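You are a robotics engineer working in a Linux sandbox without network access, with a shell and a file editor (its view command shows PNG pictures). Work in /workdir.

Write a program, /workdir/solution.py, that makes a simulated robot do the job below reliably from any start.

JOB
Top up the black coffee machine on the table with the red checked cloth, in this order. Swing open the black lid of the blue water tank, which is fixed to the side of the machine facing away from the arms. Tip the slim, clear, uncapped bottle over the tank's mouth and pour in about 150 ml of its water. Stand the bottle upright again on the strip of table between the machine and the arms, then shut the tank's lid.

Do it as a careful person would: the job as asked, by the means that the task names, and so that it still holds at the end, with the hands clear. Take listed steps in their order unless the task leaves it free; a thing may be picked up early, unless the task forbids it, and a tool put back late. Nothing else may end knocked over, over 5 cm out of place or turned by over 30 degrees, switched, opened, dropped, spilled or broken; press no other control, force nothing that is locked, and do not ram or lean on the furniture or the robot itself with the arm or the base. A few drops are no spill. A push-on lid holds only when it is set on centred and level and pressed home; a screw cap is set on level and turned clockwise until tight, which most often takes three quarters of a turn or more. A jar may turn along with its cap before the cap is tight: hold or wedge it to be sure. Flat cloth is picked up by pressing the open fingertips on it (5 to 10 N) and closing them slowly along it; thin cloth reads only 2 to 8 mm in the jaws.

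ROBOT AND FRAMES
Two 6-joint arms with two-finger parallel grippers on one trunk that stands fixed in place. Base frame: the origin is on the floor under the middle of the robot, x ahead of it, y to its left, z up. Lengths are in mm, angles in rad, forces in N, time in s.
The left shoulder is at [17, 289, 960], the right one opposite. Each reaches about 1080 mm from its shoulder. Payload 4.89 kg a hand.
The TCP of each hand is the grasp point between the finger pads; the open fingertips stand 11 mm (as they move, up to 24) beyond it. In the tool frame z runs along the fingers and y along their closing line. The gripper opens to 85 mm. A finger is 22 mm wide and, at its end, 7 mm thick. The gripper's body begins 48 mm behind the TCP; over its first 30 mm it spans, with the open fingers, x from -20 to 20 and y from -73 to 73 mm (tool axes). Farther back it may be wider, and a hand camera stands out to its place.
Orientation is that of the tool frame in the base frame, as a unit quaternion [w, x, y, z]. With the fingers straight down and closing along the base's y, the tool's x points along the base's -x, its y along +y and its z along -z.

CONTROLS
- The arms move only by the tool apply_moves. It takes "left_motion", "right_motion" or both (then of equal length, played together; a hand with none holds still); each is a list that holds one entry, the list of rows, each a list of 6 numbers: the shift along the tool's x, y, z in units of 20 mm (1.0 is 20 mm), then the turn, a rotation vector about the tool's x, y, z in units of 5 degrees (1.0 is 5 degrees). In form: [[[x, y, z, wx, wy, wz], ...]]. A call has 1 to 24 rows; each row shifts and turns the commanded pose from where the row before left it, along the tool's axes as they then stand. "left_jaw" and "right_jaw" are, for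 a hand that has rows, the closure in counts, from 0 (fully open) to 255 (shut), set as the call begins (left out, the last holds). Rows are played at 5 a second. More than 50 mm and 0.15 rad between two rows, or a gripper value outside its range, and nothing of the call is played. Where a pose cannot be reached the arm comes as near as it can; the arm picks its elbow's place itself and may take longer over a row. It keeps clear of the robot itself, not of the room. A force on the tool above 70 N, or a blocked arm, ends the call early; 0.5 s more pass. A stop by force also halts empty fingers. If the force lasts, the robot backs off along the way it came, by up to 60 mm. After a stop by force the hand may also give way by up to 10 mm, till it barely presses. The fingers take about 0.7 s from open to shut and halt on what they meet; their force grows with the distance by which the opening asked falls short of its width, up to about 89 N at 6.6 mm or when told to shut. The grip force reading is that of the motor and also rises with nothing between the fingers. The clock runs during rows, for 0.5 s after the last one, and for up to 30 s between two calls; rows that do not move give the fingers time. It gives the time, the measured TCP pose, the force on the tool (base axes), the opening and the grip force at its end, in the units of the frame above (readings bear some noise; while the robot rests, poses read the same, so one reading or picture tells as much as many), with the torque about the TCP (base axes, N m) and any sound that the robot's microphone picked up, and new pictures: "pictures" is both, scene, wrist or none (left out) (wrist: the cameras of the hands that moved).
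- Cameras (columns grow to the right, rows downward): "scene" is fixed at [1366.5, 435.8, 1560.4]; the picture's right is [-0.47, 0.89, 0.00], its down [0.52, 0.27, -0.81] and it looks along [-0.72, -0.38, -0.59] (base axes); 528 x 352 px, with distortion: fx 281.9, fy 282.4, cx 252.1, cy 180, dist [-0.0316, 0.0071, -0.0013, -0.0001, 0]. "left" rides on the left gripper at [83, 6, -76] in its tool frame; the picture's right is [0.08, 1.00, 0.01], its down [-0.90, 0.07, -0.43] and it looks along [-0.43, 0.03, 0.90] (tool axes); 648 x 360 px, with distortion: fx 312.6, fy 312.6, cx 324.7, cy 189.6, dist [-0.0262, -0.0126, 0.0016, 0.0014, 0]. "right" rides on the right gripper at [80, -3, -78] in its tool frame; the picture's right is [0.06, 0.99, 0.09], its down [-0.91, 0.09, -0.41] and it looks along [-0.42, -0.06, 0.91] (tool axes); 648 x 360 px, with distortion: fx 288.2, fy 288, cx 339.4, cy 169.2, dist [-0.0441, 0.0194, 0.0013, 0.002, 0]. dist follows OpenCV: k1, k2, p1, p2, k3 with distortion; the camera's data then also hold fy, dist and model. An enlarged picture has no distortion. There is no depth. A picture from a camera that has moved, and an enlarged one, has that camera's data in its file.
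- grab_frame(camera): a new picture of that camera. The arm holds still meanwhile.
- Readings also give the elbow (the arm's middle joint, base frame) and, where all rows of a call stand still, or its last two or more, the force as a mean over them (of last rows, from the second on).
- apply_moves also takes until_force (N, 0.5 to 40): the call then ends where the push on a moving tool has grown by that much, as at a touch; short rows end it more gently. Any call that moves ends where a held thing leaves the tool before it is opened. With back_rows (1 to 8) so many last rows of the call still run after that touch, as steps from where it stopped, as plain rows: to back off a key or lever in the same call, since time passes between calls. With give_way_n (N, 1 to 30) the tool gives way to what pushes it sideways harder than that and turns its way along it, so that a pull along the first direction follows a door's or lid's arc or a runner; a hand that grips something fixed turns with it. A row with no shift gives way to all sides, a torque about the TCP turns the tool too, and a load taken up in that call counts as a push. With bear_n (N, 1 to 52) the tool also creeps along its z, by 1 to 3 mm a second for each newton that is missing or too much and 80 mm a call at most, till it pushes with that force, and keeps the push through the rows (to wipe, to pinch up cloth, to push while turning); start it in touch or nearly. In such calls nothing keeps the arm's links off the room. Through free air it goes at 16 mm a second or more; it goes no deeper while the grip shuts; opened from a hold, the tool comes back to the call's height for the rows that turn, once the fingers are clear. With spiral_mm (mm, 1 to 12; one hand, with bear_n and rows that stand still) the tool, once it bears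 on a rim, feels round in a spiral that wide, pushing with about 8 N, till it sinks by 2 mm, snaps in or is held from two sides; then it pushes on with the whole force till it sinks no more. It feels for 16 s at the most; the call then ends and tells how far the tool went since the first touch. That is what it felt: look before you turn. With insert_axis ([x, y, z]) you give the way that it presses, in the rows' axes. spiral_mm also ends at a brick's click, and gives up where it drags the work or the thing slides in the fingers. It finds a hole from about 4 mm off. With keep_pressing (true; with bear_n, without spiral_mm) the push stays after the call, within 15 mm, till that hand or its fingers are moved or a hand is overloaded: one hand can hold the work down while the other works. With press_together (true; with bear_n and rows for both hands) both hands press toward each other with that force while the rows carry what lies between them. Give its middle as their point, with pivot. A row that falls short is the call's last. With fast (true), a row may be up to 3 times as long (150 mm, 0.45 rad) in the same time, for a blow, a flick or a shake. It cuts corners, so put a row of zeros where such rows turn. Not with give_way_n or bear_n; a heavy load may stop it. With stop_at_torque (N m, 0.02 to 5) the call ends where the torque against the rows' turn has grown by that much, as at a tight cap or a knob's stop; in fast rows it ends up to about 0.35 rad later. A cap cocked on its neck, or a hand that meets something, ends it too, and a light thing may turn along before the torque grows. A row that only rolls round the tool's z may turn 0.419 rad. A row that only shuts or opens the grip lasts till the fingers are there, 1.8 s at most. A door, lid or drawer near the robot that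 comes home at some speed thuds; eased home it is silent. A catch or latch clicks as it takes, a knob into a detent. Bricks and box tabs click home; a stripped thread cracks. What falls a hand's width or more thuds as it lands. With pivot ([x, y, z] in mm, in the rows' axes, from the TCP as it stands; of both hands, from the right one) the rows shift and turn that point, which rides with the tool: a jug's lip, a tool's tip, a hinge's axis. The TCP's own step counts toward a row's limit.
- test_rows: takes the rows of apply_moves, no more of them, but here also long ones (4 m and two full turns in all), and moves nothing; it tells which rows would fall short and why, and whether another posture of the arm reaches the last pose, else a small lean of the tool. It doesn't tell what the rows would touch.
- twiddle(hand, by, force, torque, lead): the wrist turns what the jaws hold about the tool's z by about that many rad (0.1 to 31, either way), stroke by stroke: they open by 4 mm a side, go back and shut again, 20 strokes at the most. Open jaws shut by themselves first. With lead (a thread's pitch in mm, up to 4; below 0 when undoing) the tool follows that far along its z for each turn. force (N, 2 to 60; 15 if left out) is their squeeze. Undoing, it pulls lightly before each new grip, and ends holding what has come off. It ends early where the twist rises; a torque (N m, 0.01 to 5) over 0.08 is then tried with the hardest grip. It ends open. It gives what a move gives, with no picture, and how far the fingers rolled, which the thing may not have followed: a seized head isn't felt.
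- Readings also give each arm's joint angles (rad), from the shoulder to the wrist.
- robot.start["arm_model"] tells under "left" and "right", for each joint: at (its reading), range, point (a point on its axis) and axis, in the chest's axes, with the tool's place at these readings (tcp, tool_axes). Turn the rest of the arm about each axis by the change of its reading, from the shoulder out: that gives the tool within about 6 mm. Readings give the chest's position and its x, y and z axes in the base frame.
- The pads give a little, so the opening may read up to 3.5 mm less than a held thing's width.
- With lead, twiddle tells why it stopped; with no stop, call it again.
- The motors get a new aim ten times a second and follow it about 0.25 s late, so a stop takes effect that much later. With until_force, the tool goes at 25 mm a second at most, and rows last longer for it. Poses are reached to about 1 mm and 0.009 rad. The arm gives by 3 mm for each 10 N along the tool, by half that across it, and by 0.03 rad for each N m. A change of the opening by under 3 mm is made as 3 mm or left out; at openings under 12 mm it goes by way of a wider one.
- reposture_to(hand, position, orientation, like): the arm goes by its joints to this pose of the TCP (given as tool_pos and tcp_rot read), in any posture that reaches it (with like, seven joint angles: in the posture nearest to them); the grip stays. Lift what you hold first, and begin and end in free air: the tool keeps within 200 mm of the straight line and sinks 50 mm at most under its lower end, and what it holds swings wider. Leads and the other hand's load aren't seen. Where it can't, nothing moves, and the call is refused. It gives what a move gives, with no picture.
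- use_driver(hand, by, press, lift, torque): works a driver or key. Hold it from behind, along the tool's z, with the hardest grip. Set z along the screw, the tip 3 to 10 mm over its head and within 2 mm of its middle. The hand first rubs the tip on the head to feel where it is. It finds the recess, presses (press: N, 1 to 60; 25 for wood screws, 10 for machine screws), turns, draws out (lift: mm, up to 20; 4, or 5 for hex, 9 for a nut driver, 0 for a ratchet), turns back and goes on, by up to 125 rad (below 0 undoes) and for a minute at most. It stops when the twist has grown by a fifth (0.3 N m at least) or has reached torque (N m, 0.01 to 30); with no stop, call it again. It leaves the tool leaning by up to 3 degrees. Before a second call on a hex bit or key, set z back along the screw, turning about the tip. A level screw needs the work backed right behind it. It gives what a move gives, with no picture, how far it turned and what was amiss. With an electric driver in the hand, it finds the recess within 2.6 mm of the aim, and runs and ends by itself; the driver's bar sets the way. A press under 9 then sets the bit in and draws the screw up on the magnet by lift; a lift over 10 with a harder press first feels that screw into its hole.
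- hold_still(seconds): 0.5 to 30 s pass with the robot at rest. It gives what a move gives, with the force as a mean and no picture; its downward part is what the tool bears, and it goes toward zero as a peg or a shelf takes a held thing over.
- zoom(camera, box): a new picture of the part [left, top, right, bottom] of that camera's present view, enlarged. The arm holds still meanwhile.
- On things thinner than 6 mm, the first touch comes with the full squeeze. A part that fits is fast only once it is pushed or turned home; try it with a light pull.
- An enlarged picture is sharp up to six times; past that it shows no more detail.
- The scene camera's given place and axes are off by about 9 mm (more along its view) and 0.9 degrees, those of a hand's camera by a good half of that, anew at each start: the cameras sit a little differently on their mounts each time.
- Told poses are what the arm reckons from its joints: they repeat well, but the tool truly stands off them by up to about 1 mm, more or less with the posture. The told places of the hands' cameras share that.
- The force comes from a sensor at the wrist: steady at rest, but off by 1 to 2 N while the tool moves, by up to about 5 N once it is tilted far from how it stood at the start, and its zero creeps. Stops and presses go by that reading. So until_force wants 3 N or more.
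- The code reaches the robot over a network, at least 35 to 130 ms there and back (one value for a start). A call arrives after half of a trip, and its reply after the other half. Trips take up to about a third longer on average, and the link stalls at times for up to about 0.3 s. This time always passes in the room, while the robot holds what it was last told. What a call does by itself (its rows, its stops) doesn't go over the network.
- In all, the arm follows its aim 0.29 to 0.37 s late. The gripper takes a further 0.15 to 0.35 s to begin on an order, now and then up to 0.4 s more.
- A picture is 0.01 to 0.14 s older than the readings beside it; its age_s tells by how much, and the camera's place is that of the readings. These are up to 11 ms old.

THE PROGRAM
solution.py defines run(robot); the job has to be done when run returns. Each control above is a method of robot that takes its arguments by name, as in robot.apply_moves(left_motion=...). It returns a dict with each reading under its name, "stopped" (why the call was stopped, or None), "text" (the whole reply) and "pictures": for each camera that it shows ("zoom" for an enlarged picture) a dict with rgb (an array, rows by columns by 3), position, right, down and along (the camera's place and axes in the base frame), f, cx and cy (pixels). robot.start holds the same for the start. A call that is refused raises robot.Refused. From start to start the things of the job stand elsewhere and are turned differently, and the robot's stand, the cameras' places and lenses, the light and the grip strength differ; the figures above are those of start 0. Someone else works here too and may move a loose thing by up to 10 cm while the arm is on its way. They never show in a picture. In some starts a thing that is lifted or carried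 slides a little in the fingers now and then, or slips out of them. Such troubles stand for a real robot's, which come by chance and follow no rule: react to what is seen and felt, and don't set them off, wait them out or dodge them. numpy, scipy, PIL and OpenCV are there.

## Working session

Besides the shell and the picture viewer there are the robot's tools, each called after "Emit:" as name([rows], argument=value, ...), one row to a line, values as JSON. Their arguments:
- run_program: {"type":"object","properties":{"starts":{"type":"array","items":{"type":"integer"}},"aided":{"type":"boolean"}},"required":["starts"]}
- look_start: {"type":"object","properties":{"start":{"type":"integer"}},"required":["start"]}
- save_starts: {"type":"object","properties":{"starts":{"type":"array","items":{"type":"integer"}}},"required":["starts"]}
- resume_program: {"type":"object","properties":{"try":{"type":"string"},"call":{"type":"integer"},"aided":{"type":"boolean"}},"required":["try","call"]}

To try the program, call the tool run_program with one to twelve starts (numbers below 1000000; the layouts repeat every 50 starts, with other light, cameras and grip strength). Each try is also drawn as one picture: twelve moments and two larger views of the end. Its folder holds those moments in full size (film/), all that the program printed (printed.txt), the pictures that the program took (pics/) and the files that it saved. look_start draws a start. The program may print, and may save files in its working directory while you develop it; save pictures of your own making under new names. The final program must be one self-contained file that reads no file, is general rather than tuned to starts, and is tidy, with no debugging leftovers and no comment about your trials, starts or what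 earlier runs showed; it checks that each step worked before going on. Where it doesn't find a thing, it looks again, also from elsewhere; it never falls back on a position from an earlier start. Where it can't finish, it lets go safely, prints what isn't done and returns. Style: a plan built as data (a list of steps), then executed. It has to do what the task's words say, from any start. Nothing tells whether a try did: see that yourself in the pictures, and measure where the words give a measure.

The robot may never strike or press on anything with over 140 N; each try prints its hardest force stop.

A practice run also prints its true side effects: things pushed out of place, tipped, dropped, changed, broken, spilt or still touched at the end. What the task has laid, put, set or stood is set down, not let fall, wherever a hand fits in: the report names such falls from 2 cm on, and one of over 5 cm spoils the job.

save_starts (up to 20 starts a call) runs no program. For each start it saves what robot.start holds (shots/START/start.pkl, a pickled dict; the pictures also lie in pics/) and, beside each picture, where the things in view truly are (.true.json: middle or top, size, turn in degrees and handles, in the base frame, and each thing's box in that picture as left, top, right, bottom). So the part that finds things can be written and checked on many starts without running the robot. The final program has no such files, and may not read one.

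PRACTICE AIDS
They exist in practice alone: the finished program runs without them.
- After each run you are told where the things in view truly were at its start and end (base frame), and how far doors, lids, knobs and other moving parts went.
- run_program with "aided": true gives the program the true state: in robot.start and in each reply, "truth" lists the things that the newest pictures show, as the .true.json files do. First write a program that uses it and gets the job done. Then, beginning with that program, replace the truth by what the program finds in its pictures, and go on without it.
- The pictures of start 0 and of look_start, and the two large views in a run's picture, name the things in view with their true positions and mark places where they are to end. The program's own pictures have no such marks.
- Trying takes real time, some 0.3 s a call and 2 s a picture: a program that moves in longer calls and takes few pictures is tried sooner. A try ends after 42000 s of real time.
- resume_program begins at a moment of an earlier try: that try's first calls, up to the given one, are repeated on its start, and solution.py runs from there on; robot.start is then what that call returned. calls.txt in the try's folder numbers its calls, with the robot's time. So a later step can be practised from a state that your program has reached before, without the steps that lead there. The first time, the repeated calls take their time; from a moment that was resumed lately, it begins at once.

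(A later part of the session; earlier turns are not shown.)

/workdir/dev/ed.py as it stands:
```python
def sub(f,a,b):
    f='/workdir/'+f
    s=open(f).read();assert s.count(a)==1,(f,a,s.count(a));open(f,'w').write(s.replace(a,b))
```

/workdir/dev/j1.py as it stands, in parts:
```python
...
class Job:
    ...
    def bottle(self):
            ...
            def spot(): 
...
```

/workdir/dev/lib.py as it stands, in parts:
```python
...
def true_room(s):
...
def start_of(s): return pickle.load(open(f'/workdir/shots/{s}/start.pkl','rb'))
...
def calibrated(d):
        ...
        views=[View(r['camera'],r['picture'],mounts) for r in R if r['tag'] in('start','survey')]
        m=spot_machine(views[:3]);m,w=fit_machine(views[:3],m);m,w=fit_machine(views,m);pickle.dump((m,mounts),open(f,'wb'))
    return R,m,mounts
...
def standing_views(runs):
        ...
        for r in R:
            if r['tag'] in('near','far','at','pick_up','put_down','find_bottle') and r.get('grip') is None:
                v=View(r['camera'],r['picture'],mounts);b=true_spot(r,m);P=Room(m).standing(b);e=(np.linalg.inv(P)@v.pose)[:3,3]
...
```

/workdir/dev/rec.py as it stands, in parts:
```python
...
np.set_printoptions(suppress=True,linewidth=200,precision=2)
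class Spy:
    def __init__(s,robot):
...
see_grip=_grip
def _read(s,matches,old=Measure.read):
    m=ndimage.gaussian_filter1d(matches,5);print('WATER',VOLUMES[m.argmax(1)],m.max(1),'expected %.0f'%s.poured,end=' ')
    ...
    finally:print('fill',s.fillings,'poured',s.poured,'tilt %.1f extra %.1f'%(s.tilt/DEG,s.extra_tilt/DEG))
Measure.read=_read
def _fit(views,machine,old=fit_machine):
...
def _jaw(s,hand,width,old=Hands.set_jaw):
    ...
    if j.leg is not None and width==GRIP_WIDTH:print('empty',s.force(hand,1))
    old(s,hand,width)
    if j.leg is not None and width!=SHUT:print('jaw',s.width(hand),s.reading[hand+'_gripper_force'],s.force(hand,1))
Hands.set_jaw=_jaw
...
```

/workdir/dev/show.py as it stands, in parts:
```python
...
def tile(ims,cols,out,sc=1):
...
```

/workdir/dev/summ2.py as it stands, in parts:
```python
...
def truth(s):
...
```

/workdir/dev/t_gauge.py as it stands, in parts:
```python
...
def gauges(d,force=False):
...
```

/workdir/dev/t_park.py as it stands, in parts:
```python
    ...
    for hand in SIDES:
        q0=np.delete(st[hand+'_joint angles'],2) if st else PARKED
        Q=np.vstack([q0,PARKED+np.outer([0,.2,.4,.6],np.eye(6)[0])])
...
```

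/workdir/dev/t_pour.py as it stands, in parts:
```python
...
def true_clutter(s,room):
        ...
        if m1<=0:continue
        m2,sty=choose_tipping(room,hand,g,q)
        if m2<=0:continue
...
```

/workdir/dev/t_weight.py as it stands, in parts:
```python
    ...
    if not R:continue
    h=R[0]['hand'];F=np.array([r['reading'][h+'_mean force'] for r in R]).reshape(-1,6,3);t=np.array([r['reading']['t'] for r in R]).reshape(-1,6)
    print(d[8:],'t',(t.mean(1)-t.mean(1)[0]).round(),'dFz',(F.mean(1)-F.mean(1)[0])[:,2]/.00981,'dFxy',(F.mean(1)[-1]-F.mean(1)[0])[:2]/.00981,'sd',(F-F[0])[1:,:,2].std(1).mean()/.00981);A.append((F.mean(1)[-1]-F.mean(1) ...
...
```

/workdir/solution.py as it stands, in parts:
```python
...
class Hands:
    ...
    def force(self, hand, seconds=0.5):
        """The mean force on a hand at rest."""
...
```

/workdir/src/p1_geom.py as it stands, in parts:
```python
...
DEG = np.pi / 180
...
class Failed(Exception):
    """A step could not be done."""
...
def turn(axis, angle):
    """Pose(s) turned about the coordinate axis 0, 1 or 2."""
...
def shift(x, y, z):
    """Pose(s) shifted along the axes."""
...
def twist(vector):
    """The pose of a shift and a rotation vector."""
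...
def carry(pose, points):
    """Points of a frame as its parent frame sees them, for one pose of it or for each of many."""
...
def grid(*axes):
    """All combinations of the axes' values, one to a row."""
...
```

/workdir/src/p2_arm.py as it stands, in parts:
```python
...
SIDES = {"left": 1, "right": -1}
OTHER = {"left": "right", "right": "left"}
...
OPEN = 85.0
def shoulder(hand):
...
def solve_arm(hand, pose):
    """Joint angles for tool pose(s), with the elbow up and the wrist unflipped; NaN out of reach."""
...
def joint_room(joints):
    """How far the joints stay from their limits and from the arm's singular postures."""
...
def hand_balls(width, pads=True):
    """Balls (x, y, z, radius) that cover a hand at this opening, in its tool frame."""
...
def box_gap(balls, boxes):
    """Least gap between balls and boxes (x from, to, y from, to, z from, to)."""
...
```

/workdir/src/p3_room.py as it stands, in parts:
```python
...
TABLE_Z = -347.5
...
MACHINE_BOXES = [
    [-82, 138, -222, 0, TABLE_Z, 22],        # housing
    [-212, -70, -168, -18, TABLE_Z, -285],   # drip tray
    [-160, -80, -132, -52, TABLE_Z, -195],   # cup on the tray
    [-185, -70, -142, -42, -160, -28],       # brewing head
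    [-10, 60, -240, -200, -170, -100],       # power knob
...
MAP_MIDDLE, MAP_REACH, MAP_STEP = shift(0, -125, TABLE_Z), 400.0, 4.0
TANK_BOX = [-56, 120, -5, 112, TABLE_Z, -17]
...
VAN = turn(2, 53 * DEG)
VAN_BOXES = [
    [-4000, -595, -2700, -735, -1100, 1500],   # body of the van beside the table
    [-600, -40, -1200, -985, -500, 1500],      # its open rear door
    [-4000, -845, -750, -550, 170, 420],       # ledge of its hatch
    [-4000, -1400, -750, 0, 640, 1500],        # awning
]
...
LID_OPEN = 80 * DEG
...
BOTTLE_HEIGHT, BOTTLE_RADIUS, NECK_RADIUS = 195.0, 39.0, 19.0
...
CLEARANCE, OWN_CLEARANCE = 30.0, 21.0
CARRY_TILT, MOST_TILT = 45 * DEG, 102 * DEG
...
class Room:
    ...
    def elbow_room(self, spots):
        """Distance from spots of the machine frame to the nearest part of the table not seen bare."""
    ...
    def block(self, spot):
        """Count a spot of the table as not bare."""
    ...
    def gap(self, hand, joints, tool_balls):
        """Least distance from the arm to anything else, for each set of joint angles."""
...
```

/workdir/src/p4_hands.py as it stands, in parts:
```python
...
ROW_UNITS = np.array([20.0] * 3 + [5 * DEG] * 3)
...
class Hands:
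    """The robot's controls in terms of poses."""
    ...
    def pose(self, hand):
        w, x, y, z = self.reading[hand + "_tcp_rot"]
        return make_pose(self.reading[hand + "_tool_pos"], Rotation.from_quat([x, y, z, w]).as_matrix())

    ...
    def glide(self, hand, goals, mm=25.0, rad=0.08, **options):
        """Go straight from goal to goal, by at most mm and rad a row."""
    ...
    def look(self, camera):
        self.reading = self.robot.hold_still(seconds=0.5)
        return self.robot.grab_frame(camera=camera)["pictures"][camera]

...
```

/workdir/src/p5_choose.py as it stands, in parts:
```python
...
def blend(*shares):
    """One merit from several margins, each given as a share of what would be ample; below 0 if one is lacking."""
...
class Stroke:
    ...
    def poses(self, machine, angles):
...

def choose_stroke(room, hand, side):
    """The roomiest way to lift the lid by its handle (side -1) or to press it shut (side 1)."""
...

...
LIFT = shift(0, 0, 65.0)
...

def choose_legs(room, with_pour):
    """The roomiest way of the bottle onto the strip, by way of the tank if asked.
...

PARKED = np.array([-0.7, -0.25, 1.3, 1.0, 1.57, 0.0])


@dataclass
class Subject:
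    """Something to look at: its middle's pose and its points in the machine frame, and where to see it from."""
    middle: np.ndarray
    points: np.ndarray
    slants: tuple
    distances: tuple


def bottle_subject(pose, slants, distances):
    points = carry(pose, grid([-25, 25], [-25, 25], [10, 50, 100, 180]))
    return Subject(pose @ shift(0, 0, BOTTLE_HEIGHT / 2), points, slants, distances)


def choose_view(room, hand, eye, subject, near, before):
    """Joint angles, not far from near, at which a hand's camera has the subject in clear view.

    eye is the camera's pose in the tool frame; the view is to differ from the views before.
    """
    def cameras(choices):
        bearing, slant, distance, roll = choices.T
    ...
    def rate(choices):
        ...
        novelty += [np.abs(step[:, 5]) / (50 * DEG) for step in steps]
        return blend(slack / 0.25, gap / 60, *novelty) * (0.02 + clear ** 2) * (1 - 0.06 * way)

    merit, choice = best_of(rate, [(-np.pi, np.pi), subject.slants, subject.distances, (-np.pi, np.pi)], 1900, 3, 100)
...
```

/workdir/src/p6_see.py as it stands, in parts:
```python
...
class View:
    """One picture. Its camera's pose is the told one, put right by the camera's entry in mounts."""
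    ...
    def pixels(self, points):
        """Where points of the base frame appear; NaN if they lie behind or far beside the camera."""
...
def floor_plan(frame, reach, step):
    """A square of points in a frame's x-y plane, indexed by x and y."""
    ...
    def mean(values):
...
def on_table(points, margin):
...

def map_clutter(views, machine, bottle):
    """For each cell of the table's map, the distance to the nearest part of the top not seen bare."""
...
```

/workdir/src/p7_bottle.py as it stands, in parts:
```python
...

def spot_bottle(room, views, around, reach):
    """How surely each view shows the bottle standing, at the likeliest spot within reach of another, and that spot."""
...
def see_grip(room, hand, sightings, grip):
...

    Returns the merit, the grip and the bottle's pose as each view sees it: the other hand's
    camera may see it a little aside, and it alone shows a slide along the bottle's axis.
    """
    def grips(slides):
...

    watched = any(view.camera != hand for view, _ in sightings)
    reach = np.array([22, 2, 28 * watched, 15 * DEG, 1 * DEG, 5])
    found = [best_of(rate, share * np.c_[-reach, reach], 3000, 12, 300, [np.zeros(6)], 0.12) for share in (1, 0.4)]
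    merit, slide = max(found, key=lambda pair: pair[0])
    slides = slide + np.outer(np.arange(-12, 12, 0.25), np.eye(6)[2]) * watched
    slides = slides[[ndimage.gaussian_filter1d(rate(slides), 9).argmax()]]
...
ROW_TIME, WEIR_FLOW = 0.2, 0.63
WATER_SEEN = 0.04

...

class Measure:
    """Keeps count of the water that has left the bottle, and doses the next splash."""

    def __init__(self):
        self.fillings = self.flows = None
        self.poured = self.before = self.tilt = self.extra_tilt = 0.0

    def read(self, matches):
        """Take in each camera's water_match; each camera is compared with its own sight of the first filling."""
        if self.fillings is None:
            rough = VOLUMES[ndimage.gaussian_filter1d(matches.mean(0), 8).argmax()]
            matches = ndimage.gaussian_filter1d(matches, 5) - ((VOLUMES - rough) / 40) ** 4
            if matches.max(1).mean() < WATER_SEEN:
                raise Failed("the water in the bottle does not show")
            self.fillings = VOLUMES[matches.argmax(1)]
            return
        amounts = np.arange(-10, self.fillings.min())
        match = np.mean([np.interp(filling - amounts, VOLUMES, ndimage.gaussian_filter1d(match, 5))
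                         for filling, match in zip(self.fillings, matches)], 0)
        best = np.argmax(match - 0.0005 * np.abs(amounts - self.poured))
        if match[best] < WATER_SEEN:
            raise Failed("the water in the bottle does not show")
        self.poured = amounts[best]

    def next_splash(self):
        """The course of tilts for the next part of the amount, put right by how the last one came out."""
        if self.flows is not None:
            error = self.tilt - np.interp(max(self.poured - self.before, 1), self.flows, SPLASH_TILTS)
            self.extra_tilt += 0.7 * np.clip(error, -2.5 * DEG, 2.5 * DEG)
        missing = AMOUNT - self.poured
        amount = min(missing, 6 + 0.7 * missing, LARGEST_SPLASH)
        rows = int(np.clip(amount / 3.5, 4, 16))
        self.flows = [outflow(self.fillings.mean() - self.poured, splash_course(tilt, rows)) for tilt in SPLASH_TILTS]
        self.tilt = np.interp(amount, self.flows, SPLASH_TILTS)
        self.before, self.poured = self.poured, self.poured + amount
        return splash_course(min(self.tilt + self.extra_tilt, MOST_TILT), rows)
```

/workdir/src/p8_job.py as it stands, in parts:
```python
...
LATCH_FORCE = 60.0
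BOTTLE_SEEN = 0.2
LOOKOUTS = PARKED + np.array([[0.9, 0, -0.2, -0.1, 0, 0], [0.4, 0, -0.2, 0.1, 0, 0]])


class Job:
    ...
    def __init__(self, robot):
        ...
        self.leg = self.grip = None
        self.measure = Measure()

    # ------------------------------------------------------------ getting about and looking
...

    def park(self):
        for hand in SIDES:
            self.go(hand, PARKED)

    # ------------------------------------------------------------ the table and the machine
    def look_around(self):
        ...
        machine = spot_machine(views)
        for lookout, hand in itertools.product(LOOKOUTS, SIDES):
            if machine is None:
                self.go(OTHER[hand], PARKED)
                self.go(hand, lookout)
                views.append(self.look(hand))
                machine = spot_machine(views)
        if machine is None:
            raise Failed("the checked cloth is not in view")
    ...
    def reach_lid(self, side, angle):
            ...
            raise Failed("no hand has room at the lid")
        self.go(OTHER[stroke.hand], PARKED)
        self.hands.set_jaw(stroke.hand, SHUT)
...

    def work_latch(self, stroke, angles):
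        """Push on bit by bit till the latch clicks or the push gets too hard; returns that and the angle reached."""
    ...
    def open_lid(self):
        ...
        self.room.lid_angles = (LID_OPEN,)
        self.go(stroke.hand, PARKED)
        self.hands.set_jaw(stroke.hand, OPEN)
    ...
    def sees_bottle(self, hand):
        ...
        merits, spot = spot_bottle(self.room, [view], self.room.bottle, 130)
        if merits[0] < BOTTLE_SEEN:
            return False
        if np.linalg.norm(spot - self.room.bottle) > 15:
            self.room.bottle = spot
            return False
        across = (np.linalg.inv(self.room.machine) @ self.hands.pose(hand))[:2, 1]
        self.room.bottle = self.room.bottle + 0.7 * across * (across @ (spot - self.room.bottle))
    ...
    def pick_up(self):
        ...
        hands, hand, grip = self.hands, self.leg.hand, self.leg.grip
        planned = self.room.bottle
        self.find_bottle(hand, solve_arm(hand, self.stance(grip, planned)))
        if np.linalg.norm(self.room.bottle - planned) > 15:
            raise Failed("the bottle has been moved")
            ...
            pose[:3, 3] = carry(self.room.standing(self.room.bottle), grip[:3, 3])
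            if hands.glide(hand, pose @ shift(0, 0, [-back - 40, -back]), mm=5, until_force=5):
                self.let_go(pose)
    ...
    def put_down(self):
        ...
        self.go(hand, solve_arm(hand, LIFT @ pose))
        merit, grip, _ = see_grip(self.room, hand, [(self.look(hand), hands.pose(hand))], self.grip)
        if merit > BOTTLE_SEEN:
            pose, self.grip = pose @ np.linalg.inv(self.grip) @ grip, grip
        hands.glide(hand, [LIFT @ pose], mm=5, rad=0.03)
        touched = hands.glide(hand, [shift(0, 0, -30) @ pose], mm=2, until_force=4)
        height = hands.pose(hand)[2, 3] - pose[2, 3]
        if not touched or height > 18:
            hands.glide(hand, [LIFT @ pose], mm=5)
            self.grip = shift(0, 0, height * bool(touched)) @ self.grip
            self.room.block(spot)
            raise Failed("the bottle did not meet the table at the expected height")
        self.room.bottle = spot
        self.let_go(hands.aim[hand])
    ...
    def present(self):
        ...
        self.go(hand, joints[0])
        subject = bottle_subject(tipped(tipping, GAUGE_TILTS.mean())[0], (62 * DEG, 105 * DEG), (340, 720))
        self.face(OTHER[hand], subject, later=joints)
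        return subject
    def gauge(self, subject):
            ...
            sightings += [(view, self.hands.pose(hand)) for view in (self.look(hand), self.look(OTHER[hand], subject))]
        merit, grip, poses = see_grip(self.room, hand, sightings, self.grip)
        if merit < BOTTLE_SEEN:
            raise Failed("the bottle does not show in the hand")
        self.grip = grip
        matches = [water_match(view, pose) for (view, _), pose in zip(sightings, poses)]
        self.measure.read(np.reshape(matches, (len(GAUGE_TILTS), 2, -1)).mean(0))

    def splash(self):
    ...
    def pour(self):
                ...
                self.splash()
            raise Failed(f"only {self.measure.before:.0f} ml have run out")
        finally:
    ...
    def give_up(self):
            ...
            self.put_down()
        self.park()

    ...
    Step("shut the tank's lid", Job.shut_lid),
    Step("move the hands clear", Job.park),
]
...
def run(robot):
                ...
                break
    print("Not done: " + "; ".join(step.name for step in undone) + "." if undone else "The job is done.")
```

```bash
cd /workdir/dev && export OMP_NUM_THREADS=1 OPENBLAS_NUM_THREADS=1; cat t_van2.py; cat > t_van3.py <<'E'
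from lib import *
ims=[]
for d in ['017_start113','017_start125','017_start101','017_start106']:
    R,m,mo=calibrated(d);v=View('scene',R[0]['picture'],mo);k=2
    im=cv2.resize(v.rgb[...,::-1],None,fx=k,fy=k,interpolation=cv2.INTER_CUBIC)
    print(d,[carry(np.linalg.inv(m@VAN),shoulder(h)) for h in SIDES],carry(np.linalg.inv(m@VAN),v.pose[:3,3]))
    for b in VAN_BOXES:
        C=grid(b[:2],b[2:4],b[4:])
        for i in range(8):
            for j in range(i):
                if bin(i^j).count('1')==1:
                    for q in v.pixels(carry(m@VAN,np.linspace(C[i],C[j],300))):
                        if np.isfinite(q).all() and np.abs(q).max()<1e4:cv2.circle(im,tuple(int(x) for x in q*k+.5),1,(0,255,0),-1)
    ims.append(im)
tile(ims,2,'/workdir/pics/a.png',.8)
E
python t_van3.py
```

```text
from lib import *
HALL=turn(2,53*DEG);BOX=eval(sys.argv[1]);m,mo=pickle.load(open('../runs/017_start114/cal.pk','rb'));ims=[]
for r in run_of('018_start114'):
    v=View(r['camera'],r['picture'],mo);im=(255*(v.rgb[...,::-1]/255)**.65).copy();print((np.linalg.inv(m@HALL)@v.pose)[:3,3])
    for b in BOX:
        C=grid(b[0:2],b[2:4],b[4:6])
        for i,j in itertools.combinations(range(8),2):
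            if (C[i]!=C[j]).sum()==1:
                q=v.pixels(carry(m@HALL,np.linspace(C[i],C[j],60)));q=q[np.isfinite(q).all(1)]
                if len(q)>1:cv2.polylines(im,[q.round().astype(np.int32)],False,(255,0,255),1)
    ims.append(im)
tile(ims,3,'/workdir/pics/a.png',1)
017_start113 [array([-429.26, -796.83, -101.87]), array([ 404.58, -695.25, -101.87])] [-711.47  175.5   674.66]
017_start125 [array([-527.72, -543.93, -106.48]), array([ 309.83, -608.04, -106.48])] [-647.78  453.42  504.17]
017_start101 [array([-363.82, -704.22, -114.7 ]), array([ 475.86, -727.58, -114.7 ])] [-710.32  263.24  596.9 ]
017_start106 [array([-856.39, -192.64, -113.73]), array([-197.89, -714.17, -113.73])] [ 227.98 -528.2   759.01]
```

View /workdir/pics/a.png

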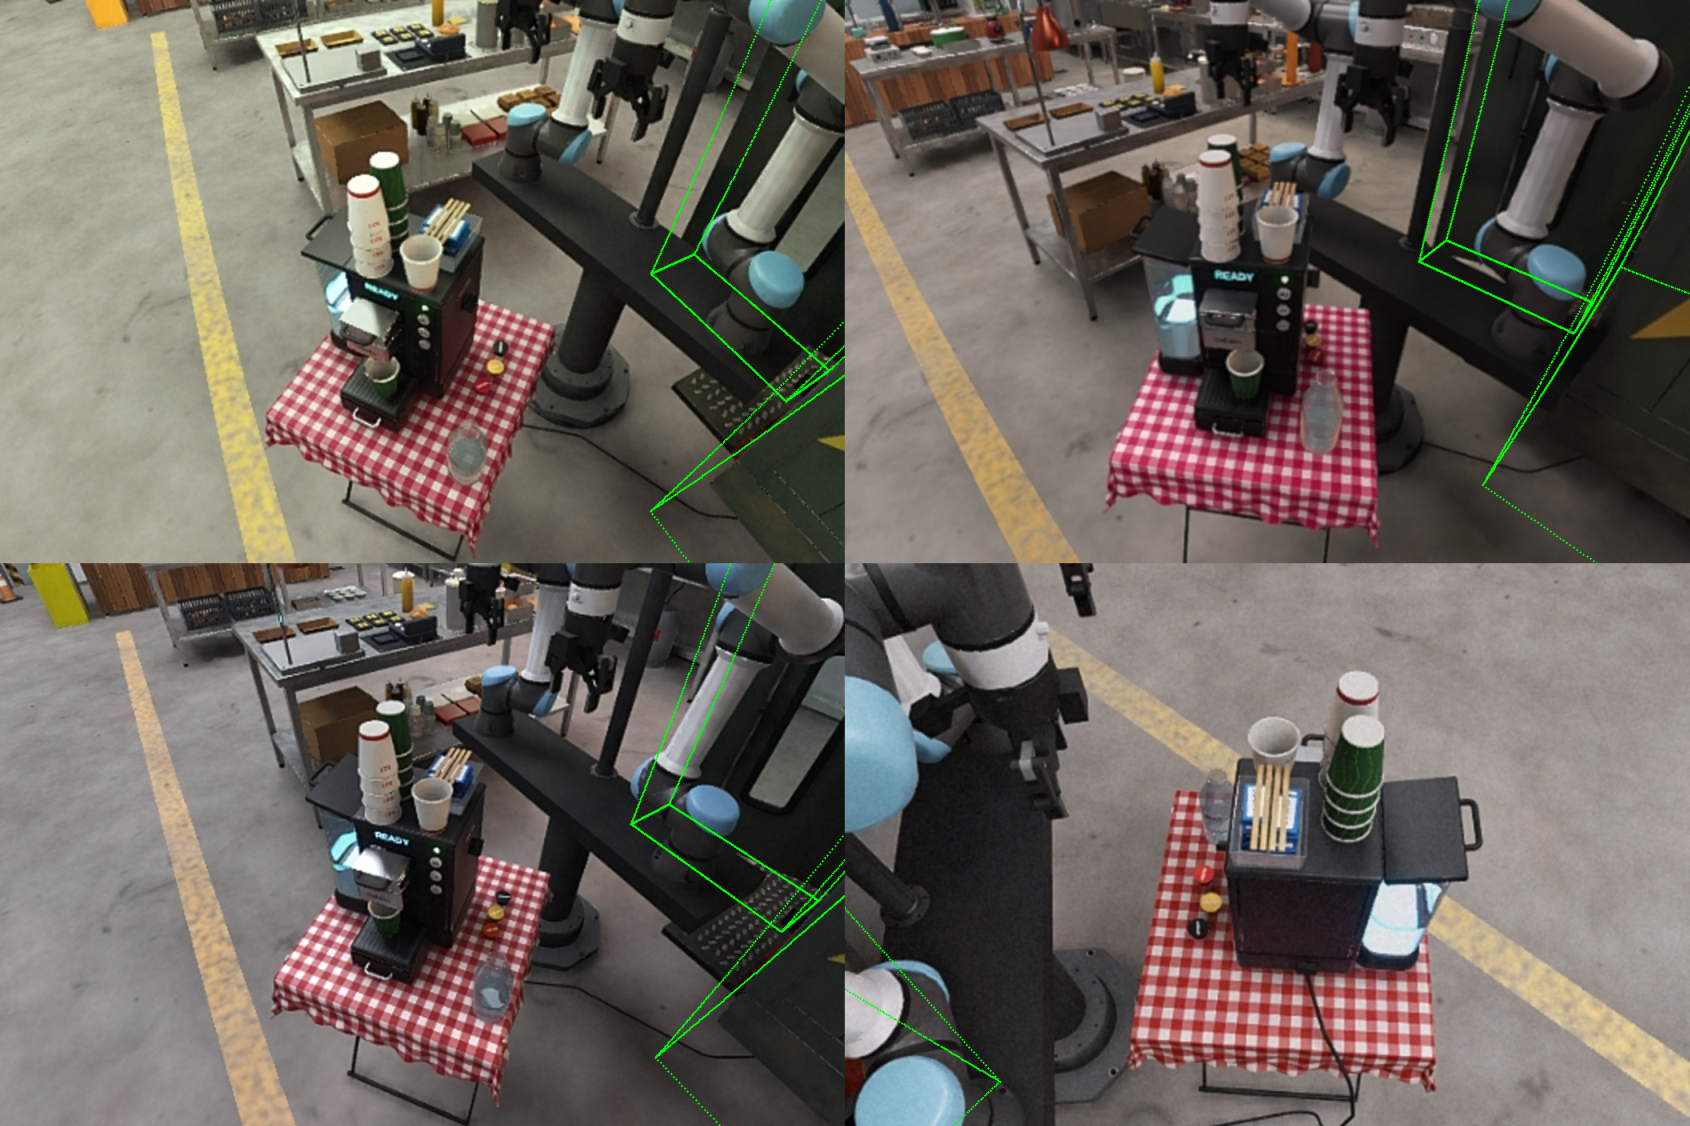

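```bash
cd /workdir && cat > /tmp/e2.py <<'E'
import sys;sys.path.insert(0,'/workdir/dev')
from ed import sub
sub('src/p5_choose.py','''PARKED = np.array([-0.7, -0.25, 1.3, 1.0, 1.57, 0.0])

''','''def choose_rest(room, hand):
    """Joint angles at which an arm waits, swung aside as far as it has room."""
    joints = grid(np.linspace(-0.7, -0.3, 5), [-0.25, -0.1], [1.3], [1.0], [1.57], [0])
    return joints[np.argmax(np.minimum(room.gap(hand, joints, hand_balls(OPEN)), 2 * CLEARANCE))]

''')
sub('src/p5_choose.py','''    """Something to look at: its middle's pose and its points in the machine frame, and where to see it from."""
    middle: np.ndarray
    points: np.ndarray
    slants: tuple
    distances: tuple


def bottle_subject(pose, slants, distances):
    points = carry(pose, grid([-25, 25], [-25, 25], [10, 50, 100, 180]))
    return Subject(pose @ shift(0, 0, BOTTLE_HEIGHT / 2), points, slants, distances)
''','''    """Something to look at: its middle's pose and its points in the machine frame, and where to see it from.

    head_on is what a view along its x axis is worth, against one from the side.
    """
    middle: np.ndarray
    points: np.ndarray
    slants: tuple
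    distances: tuple
    head_on: float = 1.0


def bottle_subject(pose, *wishes):
    points = carry(pose, grid([-25, 25], [-25, 25], [10, 50, 100, 180]))
    return Subject(pose @ shift(0, 0, BOTTLE_HEIGHT / 2), points, *wishes)
''')
sub('src/p5_choose.py','''        return blend(slack / 0.25, gap / 60, *novelty) * (0.02 + clear ** 2) * (1 - 0.06 * way)
''','''        aside = np.interp(np.abs(np.sin(choices[:, 0])), [0, 0.55], [subject.head_on, 1])
        upward = np.clip(poses[:, 2, 2], 0, 0.5)
        worth = (0.02 + clear ** 2) * aside * (1 - 1.5 * upward)
        return blend(slack / 0.25, gap / ample, *novelty) * worth * (1 - 0.06 * way)
''')
sub('src/p5_choose.py','''    def cameras(choices):''','''    ample = np.clip(room.gap(hand, choose_rest(room, hand), hand_balls(OPEN)), CLEARANCE, 2 * CLEARANCE)

    def cameras(choices):''')
sub('src/p7_bottle.py','''    Returns the merit, the grip and the bottle's pose as each view sees it: the other hand's
    camera may see it a little aside, and it alone shows a slide along the bottle's axis.
''','''    Returns the merit, the grip and the bottle's pose as each view sees it: the other hand's
    camera may see it a little aside.
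''')
sub('src/p7_bottle.py','''    watched = any(view.camera != hand for view, _ in sightings)
    reach = np.array([22, 2, 28 * watched, 15 * DEG, 1 * DEG, 5])''','''    reach = np.array([12, 2, 28, 12 * DEG, 1 * DEG, 5])''')
sub('src/p7_bottle.py',''', np.eye(6)[2]) * watched''',''', np.eye(6)[2])''')
s=open('/workdir/src/p8_job.py').read()
s=s.replace('self.go(OTHER[hand], PARKED)','self.rest(OTHER[hand])').replace('self.go(OTHER[stroke.hand], PARKED)','self.rest(OTHER[stroke.hand])').replace('self.go(stroke.hand, PARKED)','self.rest(stroke.hand)')
open('/workdir/src/p8_job.py','w').write(s)
sub('src/p8_job.py','''    def park(self):
        for hand in SIDES:
            self.go(hand, PARKED)
''','''    def rest(self, hand):
        self.go(hand, choose_rest(self.room, hand))

    def stand_back(self):
        for hand in SIDES:
            self.rest(hand)
''')
sub('src/p8_job.py','Job.park)','Job.stand_back)')
sub('src/p8_job.py','self.park()','self.stand_back()')
sub('src/p8_job.py','''BOTTLE_SEEN = 0.2
LOOKOUTS = PARKED + np.array([[0.9, 0, -0.2, -0.1, 0, 0], [0.4, 0, -0.2, 0.1, 0, 0]])
''','''BOTTLE_SEEN, BOTTLE_CONFIRMED = 0.2, 0.13
GLANCES = grid([0], [0], [0], [0.3, -0.1], [0], [-0.6, 0.6])
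''')
sub('src/p8_job.py','''        for lookout, hand in itertools.product(LOOKOUTS, SIDES):
            if machine is None:
                self.rest(OTHER[hand])
                self.go(hand, lookout)
                views.append(self.look(hand))
                machine = spot_machine(views)
''','''        for glance, hand in itertools.product(GLANCES, SIDES):
            if machine is None:
                joints = self.hands.joints(hand)
                self.go(hand, joints + glance)
                views.append(self.look(hand))
                self.go(hand, joints)
                machine = spot_machine(views)
''')
sub('src/p8_job.py','''        if merits[0] < BOTTLE_SEEN:
            return False
        if np.linalg.norm(spot - self.room.bottle) > 15:
            self.room.bottle = spot
            return False
''','''        elsewhere = np.linalg.norm(spot - self.room.bottle) > 15
        if elsewhere and merits[0] > BOTTLE_SEEN:
            self.room.bottle = spot
        if elsewhere or merits[0] < BOTTLE_CONFIRMED:
            return False
''')
sub('src/p8_job.py','''        planned = self.room.bottle
''','''        planned = self.room.bottle
        self.rest(OTHER[hand])
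''')
sub('src/p8_job.py','mm=5, until_force=5)','mm=5, until_force=8)')
sub('src/p8_job.py','''        merit, grip, _ = see_grip(self.room, hand, [(self.look(hand), hands.pose(hand))], self.grip)
        if merit > BOTTLE_SEEN:
            pose, self.grip = pose @ np.linalg.inv(self.grip) @ grip, grip
        hands.glide(hand, [LIFT @ pose], mm=5, rad=0.03)
        touched = hands.glide(hand, [shift(0, 0, -30) @ pose], mm=2, until_force=4)
        height = hands.pose(hand)[2, 3] - pose[2, 3]
        if not touched or height > 18:
            hands.glide(hand, [LIFT @ pose], mm=5)
            self.grip = shift(0, 0, height * bool(touched)) @ self.grip
            self.room.block(spot)
            raise Failed("the bottle did not meet the table at the expected height")
''','''        stopped = hands.glide(hand, [LIFT @ pose, shift(0, 0, -20) @ pose], mm=2, until_force=6)
        height = hands.pose(hand)[2, 3] - pose[2, 3]
        if "force" not in (stopped or "") or height > 16:
            hands.glide(hand, [LIFT @ pose], mm=5)
            self.grip = shift(0, 0, min(height, 15)) @ self.grip
            self.room.block(spot)
            raise Failed("the bottle did not meet the table at the expected height")
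''')
sub('src/p8_job.py','''        if merit < BOTTLE_SEEN:
            raise Failed("the bottle does not show in the hand")''','''        if merit < BOTTLE_CONFIRMED:
            raise Failed("the bottle does not show in the hand")''')
E
python /tmp/e2.py; grep -n "PARKED" src/*.py; cat dev/t_flow.py; cat dev/summ2.py | head -12
```

```text
from lib import *
D=[(270,[(87.9,3,227),(90.7,3,173),(92.7,3,137),(94.4,3,105)],1),(210,[(88,3,197),(91,3,152),(93,3,114),(95,3,80)],1),
(235,[(86.5,1,229),(87.1,1,216),(88.5,1,206),(89.9,3,162)],0),(272,[(89.3,6,187),(92.2,6,124),(95.6,6,75),(96.4,6,49)],0)]
L=np.arange(-90,60,.5)
TT=np.arange(70,105,.25);TAB=np.array([water_volume(t*DEG,L) for t in TT])
def head(V,t,lip):
    k=int(round((t-70)*4));return np.interp(V,TAB[k],L)-((lip or (195 if t<90 else 175))*np.cos(TT[k]*DEG)-17*np.sin(TT[k]*DEG))+(t-TT[k])*DEG*110
for t in range(78,104,2):print(t,water_volume(t*DEG,np.array([195*np.cos(t*DEG)-17*np.sin(t*DEG),175*np.cos(t*DEG)-17*np.sin(t*DEG)])))
def sim(V,t,s,slow,k,p,off,lip):
    ts=np.r_[np.arange(-12,-4,1.5),np.arange(-4,0,.5) if slow else np.arange(-4,0,1.5),np.zeros(int((s+1.2)*10)),np.arange(0,-12,-1.5)]+t+off
    for x in ts:V-=.1*k*(max(head(V,x,lip),0)/5)**p
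    return V
for lip in(0,):
  for p in (1,1.5,2,2.5):
    def res(x):
        o=[]
        for i,(V,P,slow) in enumerate(D):
            for t,s,W in P:o.append(sim(V,t,s,slow,np.exp(x[0]),p,x[1]+x[2+i],lip)-W);V=W
        return np.r_[o,x[2:]*4/.7]
    r=optimize.least_squares(res,np.r_[2.,np.zeros(5)],diff_step=None,x_scale=1,method='trf');print(lip,p,np.exp(r.x[0]),r.x[1:],r.fun[:16].round(0),r.cost)
import json,pickle,sys,glob
import numpy as np
np.set_printoptions(suppress=True,linewidth=200,precision=0)
def truth(s):
    T={}
    for c in ['scene','left','right']:
        for t in json.load(open(f'/workdir/shots/{s}/pics/000_{c}.true.json'))['things']:
            L=T.setdefault(t['name'],[])
            if not any(u.get('centre',u.get('top'))==t.get('centre',t.get('top')) for u in L):L.append(t)
    return T
if __name__=='__main__':
  for s in range(30):
```

```bash
cd /workdir && cat > /tmp/e3.py <<'E'
import sys;sys.path.insert(0,'/workdir/dev')
from ed import sub
s=open('/workdir/src/p7_bottle.py').read()
s=s[:s.index('class Measure:')]+'''class Measure:
    """Keeps count of the water that has left the bottle, and doses the next splash.

    evidence holds, for the start and after each splash, what speaks for each of the VOLUMES.
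    """

    def __init__(self):
        self.evidence, self.flows = [0.0], None
        self.poured = self.left = self.before = self.tilt = self.extra_tilt = 0.0

    def read(self, one, other):
        """Take in the water_match of two cameras, which may disagree by a steady amount."""
        biases = np.arange(-18, 19)
        match = np.interp(np.add.outer(biases, VOLUMES), VOLUMES, one)
        match += np.interp(np.add.outer(-biases, VOLUMES), VOLUMES, other)
        self.evidence[-1] = self.evidence[-1] + ndimage.gaussian_filter1d(match / 2, 5)
        bias = np.argmax(np.max(self.evidence, 2).sum(0) - 0.001 * np.abs(biases))
        first, last = self.evidence[0][bias], self.evidence[-1][bias]
        self.left = VOLUMES[last.argmax()]
        self.poured = VOLUMES[first.argmax()] - self.left
        if last.max() - last[np.abs(VOLUMES - self.left) > 30].max() < WATER_SEEN:
            raise Failed("the water in the bottle does not show clearly")

    def next_splash(self):
        """The course of tilts for the next part of the amount, put right by how the last one came out."""
        if self.flows is not None:
            error = self.tilt - np.interp(max(self.before - self.left, 1), self.flows, SPLASH_TILTS)
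            self.extra_tilt += 0.7 * np.clip(error, -2.5 * DEG, 2.5 * DEG)
        missing = AMOUNT - self.poured
        amount = min(missing, 6 + 0.7 * missing, LARGEST_SPLASH)
        rows = int(np.clip(amount / 3.5, 4, 16))
        self.flows = [outflow(self.left, splash_course(tilt, rows)) for tilt in SPLASH_TILTS]
        self.before, self.tilt = self.left, np.interp(amount, self.flows, SPLASH_TILTS)
        self.evidence.append(-0.0005 * np.abs(VOLUMES - (self.left - amount)))
        return splash_course(min(self.tilt + self.extra_tilt, MOST_TILT), rows)
'''
s=s.replace('WATER_SEEN = 0.04','WATER_SEEN = 0.04')
open('/workdir/src/p7_bottle.py','w').write(s)
sub('src/p8_job.py','self.measure.read(np.reshape','self.measure.read(*np.reshape')
sub('src/p8_job.py','only {self.measure.before:.0f} ml','only {self.measure.poured:.0f} ml')
sub('src/p8_job.py','''(62 * DEG, 105 * DEG), (340, 720))
        self.face(OTHER[hand], subject, later=joints)''','''(62 * DEG, 105 * DEG), (340, 720), 0.7)
        self.face(OTHER[hand], subject, self.gauged_from, later=joints)''')
sub('src/p8_job.py','''        self.measure = Measure()
''','''        self.measure, self.gauged_from = Measure(), []
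''')
sub('src/p8_job.py','''        merit, grip, poses = see_grip(''','''        self.gauged_from = [sightings[-1][0]]
        merit, grip, poses = see_grip(''')
E
python /tmp/e3.py; cd dev; export OMP_NUM_THREADS=1 OPENBLAS_NUM_THREADS=1; cat > t_meas.py <<'E'
from t_gauge import *
for d in sys.argv[1:]:
    d=d.split('runs/')[-1];M=Measure();o=[]
    for k,g in enumerate(gauges(d)):
        try:M.read(*g['W'].reshape(3,2,-1).mean(0));ok=''
        except Failed:ok='!!'
        E=np.array(M.evidence);b=np.argmax(E.max(2).sum(0)-.001*np.abs(np.arange(-18,19)));l=E[-1,b]
        o.append('%3.0f %3.0f b%3d m%.2f%s'%(M.left,M.poured,b-18,l.max()-l[np.abs(VOLUMES-M.left)>30].max(),ok))
        if not(d=='017_start110' and k==0):M.next_splash()
    print(d,' | '.join(o))
E
python t_meas.py ../runs/017*
```

```text
017_start101 275   0 b-11 m0.16 | 208  67 b-11 m0.26 | 144 131 b-11 m0.20 | 126 149 b-11 m0.21
017_start103 262   0 b -1 m0.14 | 195  71 b -5 m0.15 | 135 131 b -5 m0.13 | 118 147 b -4 m0.11
017_start105 235   0 b  0 m0.14 | 162  79 b -6 m0.08 | 112 129 b -7 m0.07 |  91 150 b -7 m0.11
017_start106 221   0 b -1 m0.16 | 149  72 b  0 m0.16 |  80 141 b  0 m0.15 |  74 147 b  0 m0.14
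017_start108 242   0 b -2 m0.17 | 172  70 b -3 m0.16 | 105 136 b -4 m0.19 |  94 147 b -4 m0.20
017_start110 279   0 b -3 m0.15 | 277   0 b -3 m0.29 | 203  74 b -2 m0.16 | 150 126 b  0 m0.16 | 125 151 b  0 m0.15
017_start111 245   0 b  0 m0.09 | 160  84 b -3 m0.06 | 106 138 b -3 m0.10 |  97 147 b -2 m0.10
017_start112 249   0 b  5 m0.24 | 195  54 b  5 m0.24 | 131 118 b  5 m0.21 | 100 150 b  6 m0.19
017_start113 274   0 b -2 m0.12 | 205  68 b -1 m0.11 | 138 135 b -1 m0.11 | 123 150 b -1 m0.13
017_start114 241   0 b  0 m0.05 | 181  60 b -1 m0.08 | 112 129 b -2 m0.12 |  90 151 b -2 m0.14
017_start118 259   0 b -2 m0.21 | 189  70 b -3 m0.19 | 143 116 b -3 m0.22 | 111 148 b -3 m0.17
017_start125 257   0 b  9 m0.12 | 195  59 b 14 m0.14 | 130 124 b 16 m0.16 | 104 150 b 16 m0.15
```

```bash
cd /workdir/dev && cat > mock.py <<'E'
"""Kinematic dry run of the whole plan; perception is replaced by the truth."""
from lib import *
import lib,io,contextlib
from t_pour import true_clutter
G=lib.__dict__
class Robot:
    class Refused(Exception):pass
    def __init__(s,layout,room):
        s.start=start_of(layout);s.r=dict(s.start);s.room=room;s.rows=0;s.low=1e9
        h=Hands(s);s.P={k:h.pose(k) for k in SIDES};s.mo={c:np.zeros(6) for c in('scene',*SIDES)}
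        s.eye={k:np.linalg.inv(s.P[k])@View(k,s.start['pictures'][k],s.mo).told for k in SIDES}
    def reading(s,stopped=None,text=''):
        for k,P in s.P.items():
            s.r[k+'_tool_pos']=P[:3,3];s.r[k+'_tcp_rot']=np.roll(Rotation.from_matrix(P[:3,:3]).as_quat(),1)
            s.r[k+'_joint angles']=np.insert(solve_arm(k,P),2,0);s.r[k+'_mean force']=[0,0,0]
        return dict(s.r,stopped=stopped,text=text)
    def hold_still(s,seconds):return s.reading()
    def test_rows(s,**k):return dict(text='')
    def grab_frame(s,camera):
        p=dict(s.start['pictures'][camera],rgb=np.zeros((8,8,3)))
        if camera in SIDES:
            C=s.P[camera]@s.eye[camera];p.update(right=C[:3,0],down=C[:3,1],along=C[:3,2],position=C[:3,3])
        return dict(pictures={camera:p,'zoom':p})
    def zoom(s,camera,box):return s.grab_frame(camera)
    def apply_moves(s,**k):
        hand='left' if 'left_motion' in k else 'right';F={};f=sys._getframe()
        while f:F[f.f_code.co_name]=f.f_locals;f=f.f_back
        if hand+'_jaw' in k:
            w=85*(1-k[hand+'_jaw']/255);s.r[hand+'_width']=78 if 60<w<75 else w
        for row in k[hand+'_motion'][0]:
            s.P[hand]=s.P[hand]@twist(np.array(row)*ROW_UNITS);s.rows+=1
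            q=solve_arm(hand,s.P[hand]);assert joint_room(q)>-.03,('joints',list(F)[:6],q)
            if 'put_down' in F and 'until_force' in k and s.P[hand][2,3]<=F['put_down']['pose'][2,3]:
                s.room.bottle=F['put_down']['spot'];return s.reading('force')
            if 'sweep' in F and k.get('until_force')==6 and np.linalg.norm((F['sweep']['stroke'].poses(s.room.machine,LID_OPEN)[0]-s.P[hand])[:3,3])<2:return s.reading('force')
        return s.reading(text='click' if 'work_latch' in F and F['work_latch']['end']<-2*DEG else '')
def dry(n):
    layout=n%50;room,T=true_room(layout);room.clutter=true_clutter(layout,room);rng=np.random.default_rng(n)
    if n>=50:
        room.machine=room.machine@MAP_MIDDLE@shift(*rng.uniform(-25,25,2),rng.uniform(-10,10))@turn(2,rng.uniform(-4,4)*DEG)@np.linalg.inv(MAP_MIDDLE)
        for _ in range(99):
            b=room.bottle+rng.uniform(-1,1,2)*(70 if n>=100 else 25)
            if on_table(b,42) and room.elbow_room(b)>45 and box_gap(np.r_[b,TABLE_Z+20,40][None],MACHINE_BOXES+[TANK_BOX])>10:room.bottle=b;break
    cells=floor_plan(MAP_MIDDLE,MAP_REACH,MAP_STEP);room.clutter=np.minimum(room.clutter,box_gap(np.pad(cells,((0,0),(0,0),(0,1)))[:,:,None],MACHINE_BOXES+[TANK_BOX]))
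    rb=Robot(layout,room);log=[]
    G['RNG']=np.random.default_rng(n);G['spot_machine']=lambda v:room.machine;G['fit_machine']=lambda v,m:(m,0)
    G['spot_bottle']=lambda r,v,a,k:(np.ones(len(v)),room.bottle.copy());G['map_clutter']=lambda *a:room.clutter.copy()
    def sg(r,hand,S,grip):
        P=[t@np.linalg.inv(grip) for v,t in S];e=(np.linalg.inv(P[3])@S[3][0].pose)[:3,3]
        log.append('watch b%.0f d%.0f down%.0f'%(np.arctan2(e[1],e[0])/DEG,np.linalg.norm(e-[0,0,97]),-np.arcsin(S[3][0].pose[2,2])/DEG));return 1,grip,P
    G['see_grip']=sg;G['water_match']=lambda v,p:np.zeros(3)
    def rd(s,a,b):s.poured=150*(len(s.evidence)-1);s.left=250-s.poured
    Measure.read=rd
    def legs(r,with_pour):
        L=OLD['choose_legs'](r,with_pour);log.append(' '.join('%s%d/%d%s%s%s'%(l.hand[0],l.grip[2,3],round(np.arcsin(-l.grip[2,2])/DEG),'u' if l.grip[2,0]>0 else 'd','*'*(l.tipping is not None),l.spot.round()) for l in L));return L
    def st(r,h,side):
        k=OLD['choose_stroke'](r,h,side);log.append('%.2f'%k.merit);return k
    def ct(r,h,g,near,hints=()):
        k=OLD['choose_tipping'](r,h,g,near,hints)
        if hints:log.append('tip %.2f'%k[0])
        return k
    G.update(choose_legs=legs,choose_stroke=st,choose_tipping=ct)
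    out=io.StringIO();t=time.time()
    with contextlib.redirect_stdout(out):
        try:run(rb)
        except AssertionError as e:print('ASSERT',e)
    print(n,'%.0fs'%(time.time()-t),rb.rows,' '.join(dict.fromkeys(log)),'|',out.getvalue().replace('\n',' ').replace('Poured 150 ml. ','').replace('The job is done.','ok'),flush=True)
OLD=dict(G)
if __name__=='__main__':
    for n in map(int,sys.argv[1:]):dry(n)
E
export OMP_NUM_THREADS=1 OPENBLAS_NUM_THREADS=1; (python mock.py 13 1 25 19 > /tmp/a.txt 2>&1 & python mock.py 14 0 5 6 > /tmp/b.txt 2>&1; wait); cat /tmp/a.txt /tmp/b.txt
```

```text
13 34s 1167 -3.17 0.64 l105/19d[205. -37.] r105/19d*[-145. -317.] tip 0.93 watch b135 d447 down-12 -3.35 0.79 | ok 
1 38s 1455 -0.02 0.65 l105/19d[205.  43.] r105/25d*[205.  43.] l105/19d[-195. -317.] tip 0.93 watch b17 d549 down6 l105/19d[-195. -317.] -0.14 0.72 | ok 
25 29s 1234 -2.02 0.45 l105/25u[-195.   83.] r105/25d*[-195.   83.] l105/25u[-170. -317.] tip 0.94 watch b-67 d493 down8 l105/25u[-170. -317.] -1.25 0.89 | ok 
19 18s 920 0.46 -3.17 l105/25d*[-195. -317.] tip 0.90 watch b-18 d450 down-5 0.39 -3.35 | ok 
14 21s 945 0.63 -3.17 l105/25d*[-195. -317.] tip 0.92 watch b-146 d470 down-4 0.67 -3.35 | ok 
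0 27s 1003 0.61 0.52 r105/19d*[-195. -317.] tip 0.86 watch b63 d340 down23 0.88 0.34 | ok 
5 21s 872 0.49 0.66 l75/19u*[-195. -317.] tip 0.89 watch b43 d536 down41 0.00 0.74 | ok 
6 25s 1039 -3.17 0.50 r105/25d*[-195. -317.] tip 0.82 watch b-36 d481 down30 -3.33 | ok 
```

```bash
cd /workdir/dev && export OMP_NUM_THREADS=1 OPENBLAS_NUM_THREADS=1; (python mock.py $(seq 2 12) 15 16 17 18 20 21 22 23 24 26 27 28 29 > /tmp/a.txt 2>&1 & python mock.py 51 63 75 69 101 113 125 119 151 163 175 169 201 213 225 219 > /tmp/b.txt 2>&1; wait); cat /tmp/a.txt /tmp/b.txt | cut -c1-420
```

```text
2 23s 986 0.62 0.42 r105/19d*[-195. -317.] tip 0.84 watch b70 d340 down24 0.86 0.11 | ok 
3 29s 1001 0.64 0.52 r75/19u*[-195. -317.] tip 0.85 watch b75 d340 down29 0.88 0.26 | ok 
4 20s 848 -0.50 0.66 l75/19u*[-120. -317.] tip 0.85 watch b34 d397 down42 -0.64 0.62 | ok 
5 22s 872 0.49 0.66 l75/19u*[-195. -317.] tip 0.89 watch b43 d536 down41 0.00 0.74 | ok 
6 30s 1039 -3.17 0.50 r105/25d*[-195. -317.] tip 0.82 watch b-36 d481 down30 -3.33 | ok 
7 19s 902 -0.44 0.38 l75/19u*[-157. -333.] tip 0.87 watch b33 d406 down27 -0.66 0.43 | ok 
8 23s 878 0.38 0.65 l75/19u*[-120. -317.] tip 0.88 watch b37 d407 down43 -0.06 0.58 | ok 
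9 24s 972 0.64 0.56 r105/19d*[-120. -317.] tip 0.87 watch b66 d340 down28 0.88 0.55 | ok 
10 20s 909 0.45 0.54 l75/13u*[-120. -317.] tip 0.85 watch b34 d472 down14 -0.21 | ok 
11 20s 903 -0.45 0.42 l75/19u*[-145. -317.] tip 0.88 watch b-25 d469 down1 -0.66 0.45 | ok 
12 20s 946 0.21 0.37 l105/25d*[-147. -315.] tip 0.86 watch b33 d528 down23 -0.66 | ok 
15 21s 888 0.37 0.56 l75/19u*[-195. -317.] tip 0.88 watch b37 d449 down24 -0.55 | ok 
16 20s 927 0.22 0.44 l105/19d*[-145. -317.] tip 0.86 watch b34 d393 down23 -0.59 0.56 | ok 
17 34s 1046 -3.17 0.57 r105/25d*[-170. -317.] tip 0.79 watch b-35 d488 down14 -3.32 | ok 
18 18s 876 0.24 0.54 l75/5u*[-120. -317.] tip 0.81 watch b25 d410 down38 -0.30 | ok 
20 21s 941 0.64 0.06 l105/19d*[-120. -317.] tip 0.90 watch b-138 d493 down-13 0.73 -0.37 | ok 
21 20s 851 -0.64 0.63 l75/19u*[-170. -317.] tip 0.87 watch b36 d387 down42 -0.73 0.57 | ok 
22 22s 848 -0.19 0.66 l75/19u*[-145. -317.] tip 0.86 watch b35 d447 down37 -0.67 0.63 | ok 
23 24s 958 0.22 0.63 l75/19u*[-145. -317.] tip 0.89 watch b38 d456 down28 -0.04 0.60 | ok 
24 29s 985 0.64 0.52 r75/19u*[-202. -313.] tip 0.85 watch b90 d340 down27 0.88 0.54 | ok 
26 16s 858 0.41 0.62 l75/19u*[-120. -317.] tip 0.87 watch b31 d453 down29 -0.03 0.60 | ok 
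27 21s 986 0.59 0.52 r105/19d*[-167. -307.] tip 0.86 watch b68 d340 down25 0.90 | ok 
28 18s 957 0.65 -3.17 l105/19d*[-145. -317.] tip 0.93 watch b-156 d605 down-6 -3.32 | ok 
29 21s 899 0.14 0.44 l105/25d*[-120. -317.] tip 0.81 watch b35 d610 down27 -0.66 0.49 | ok 
51 22s 947 0.03 0.65 l75/19d*[-156. -335.] tip 0.37 watch b-120 d355 down20 -0.16 0.79 | ok 
63 33s 1243 -3.17 0.63 l105/19d[205. -77.] r105/19d*[-120. -317.] tip 0.93 watch b143 d450 down-7 -3.33 0.78 | ok 
75 29s 1217 -2.03 0.45 l105/25u[-195.   83.] r105/25d*[-195.   83.] l105/25u[-195. -317.] tip 0.94 watch b-79 d489 down27 l105/25u[-195. -317.] -1.60 0.87 | ok 
69 22s 920 0.49 -3.17 l105/25u*[-195. -317.] tip 0.89 watch b-10 d425 down5 0.48 -3.32 | ok 
101 43s 1497 -0.16 0.66 l105/19d[205.  43.] r75/19u*[205.  43.] l105/19d[-195. -317.] tip 0.94 watch b25 d579 down-0 l105/19d[-195. -317.] -0.15 0.72 | ok 
113 29s 1194 -3.17 0.60 l105/19d[205. -77.] r105/19d*[-120. -317.] tip 0.93 watch b24 d453 down4 -3.32 0.80 | ok 
125 23s 869 -2.02 0.54 l75/19d*[-226. -239.] l75/13u[-195. -317.] tip 0.57 watch b35 d396 down20 -1.52 0.95 | ok 
119 24s 940 0.45 -3.17 l105/25d*[-170. -317.] tip 0.84 watch b-126 d471 down-5 0.32 -3.32 | ok 
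151 40s 1512 0.01 0.65 l105/19d[205.  43.] r75/19u*[205.  43.] l105/19d[-195. -317.] tip 0.94 watch b28 d386 down-2 l105/19d[-195. -317.] -0.12 0.73 | ok 
163 32s 1226 -3.17 0.62 l105/19d[205.  43.] r105/19u*[-170. -317.] tip 0.94 watch b-34 d373 down25 -3.32 0.71 | ok 
175 26s 1256 -1.72 0.55 l105/25u[-195.   83.] r105/25d*[-195.   83.] l105/25u[-195. -317.] tip 0.94 watch b-74 d449 down31 l105/25u[-195. -317.] -1.03 0.94 | ok 
169 21s 965 0.47 -3.17 l105/19d*[-170. -317.] tip 0.90 watch b-15 d557 down-1 0.42 -3.35 | ok 
201 36s 1394 -0.26 0.64 l105/25d[205.  83.] r75/13u*[205.  83.] l105/19d[-195. -317.] tip 0.94 watch b-33 d353 down9 l105/19d[-195. -317.] -0.34 0.74 | ok 
213 28s 1129 -3.17 0.63 l105/19d[205. -37.] r105/19d*[-145. -317.] tip 0.93 watch b22 d368 down1 -3.32 0.82 | ok 
225 29s 1239 -2.00 0.54 l105/25u[-195.   83.] r105/25d*[-195.   83.] l105/25u[-170. -317.] tip 0.94 watch b-67 d469 down20 l105/25u[-170. -317.] -1.24 0.90 | ok 
219 25s 927 0.53 -3.17 l75/19u*[-188. -335.] tip 0.92 watch b-154 d579 down-7 0.50 -3.33 | ok 
```

```bash
cd /workdir && cat > /tmp/e4.py <<'E'
import sys;sys.path.insert(0,'/workdir/dev')
from ed import sub
s=open('/workdir/dev/rec.py').read()
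s=s.replace('print(','_log(').replace("class Spy:","""def _log(*a,**k):
    with open('log.txt','a') as f:print(*a,file=f,**k)
class Spy:""")
a=s.index('def _read');b=s.index('Measure.read=_read')
s=s[:a]+'''def _read(s,a,b,old=Measure.read):
    m=ndimage.gaussian_filter1d([a,b],5);_log('WATER',VOLUMES[m.argmax(1)],m.max(1),end=' ')
    try:old(s,a,b)
    finally:_log('left',s.left,'poured',s.poured,'tilt %.1f extra %.1f'%(s.tilt/DEG,s.extra_tilt/DEG))
'''+s[b:]
s=s.replace("    old(s,hand,width)\n","    if j.grip is not None and width==OPEN:_log('resting',s.force(hand,1))\n    old(s,hand,width)\n")
open('/workdir/dev/rec.py','w').write(s)
E
python /tmp/e4.py; cat src/p*.py dev/rec.py > solution.py; python -c "
import solution"
```

```text
(no output)
```

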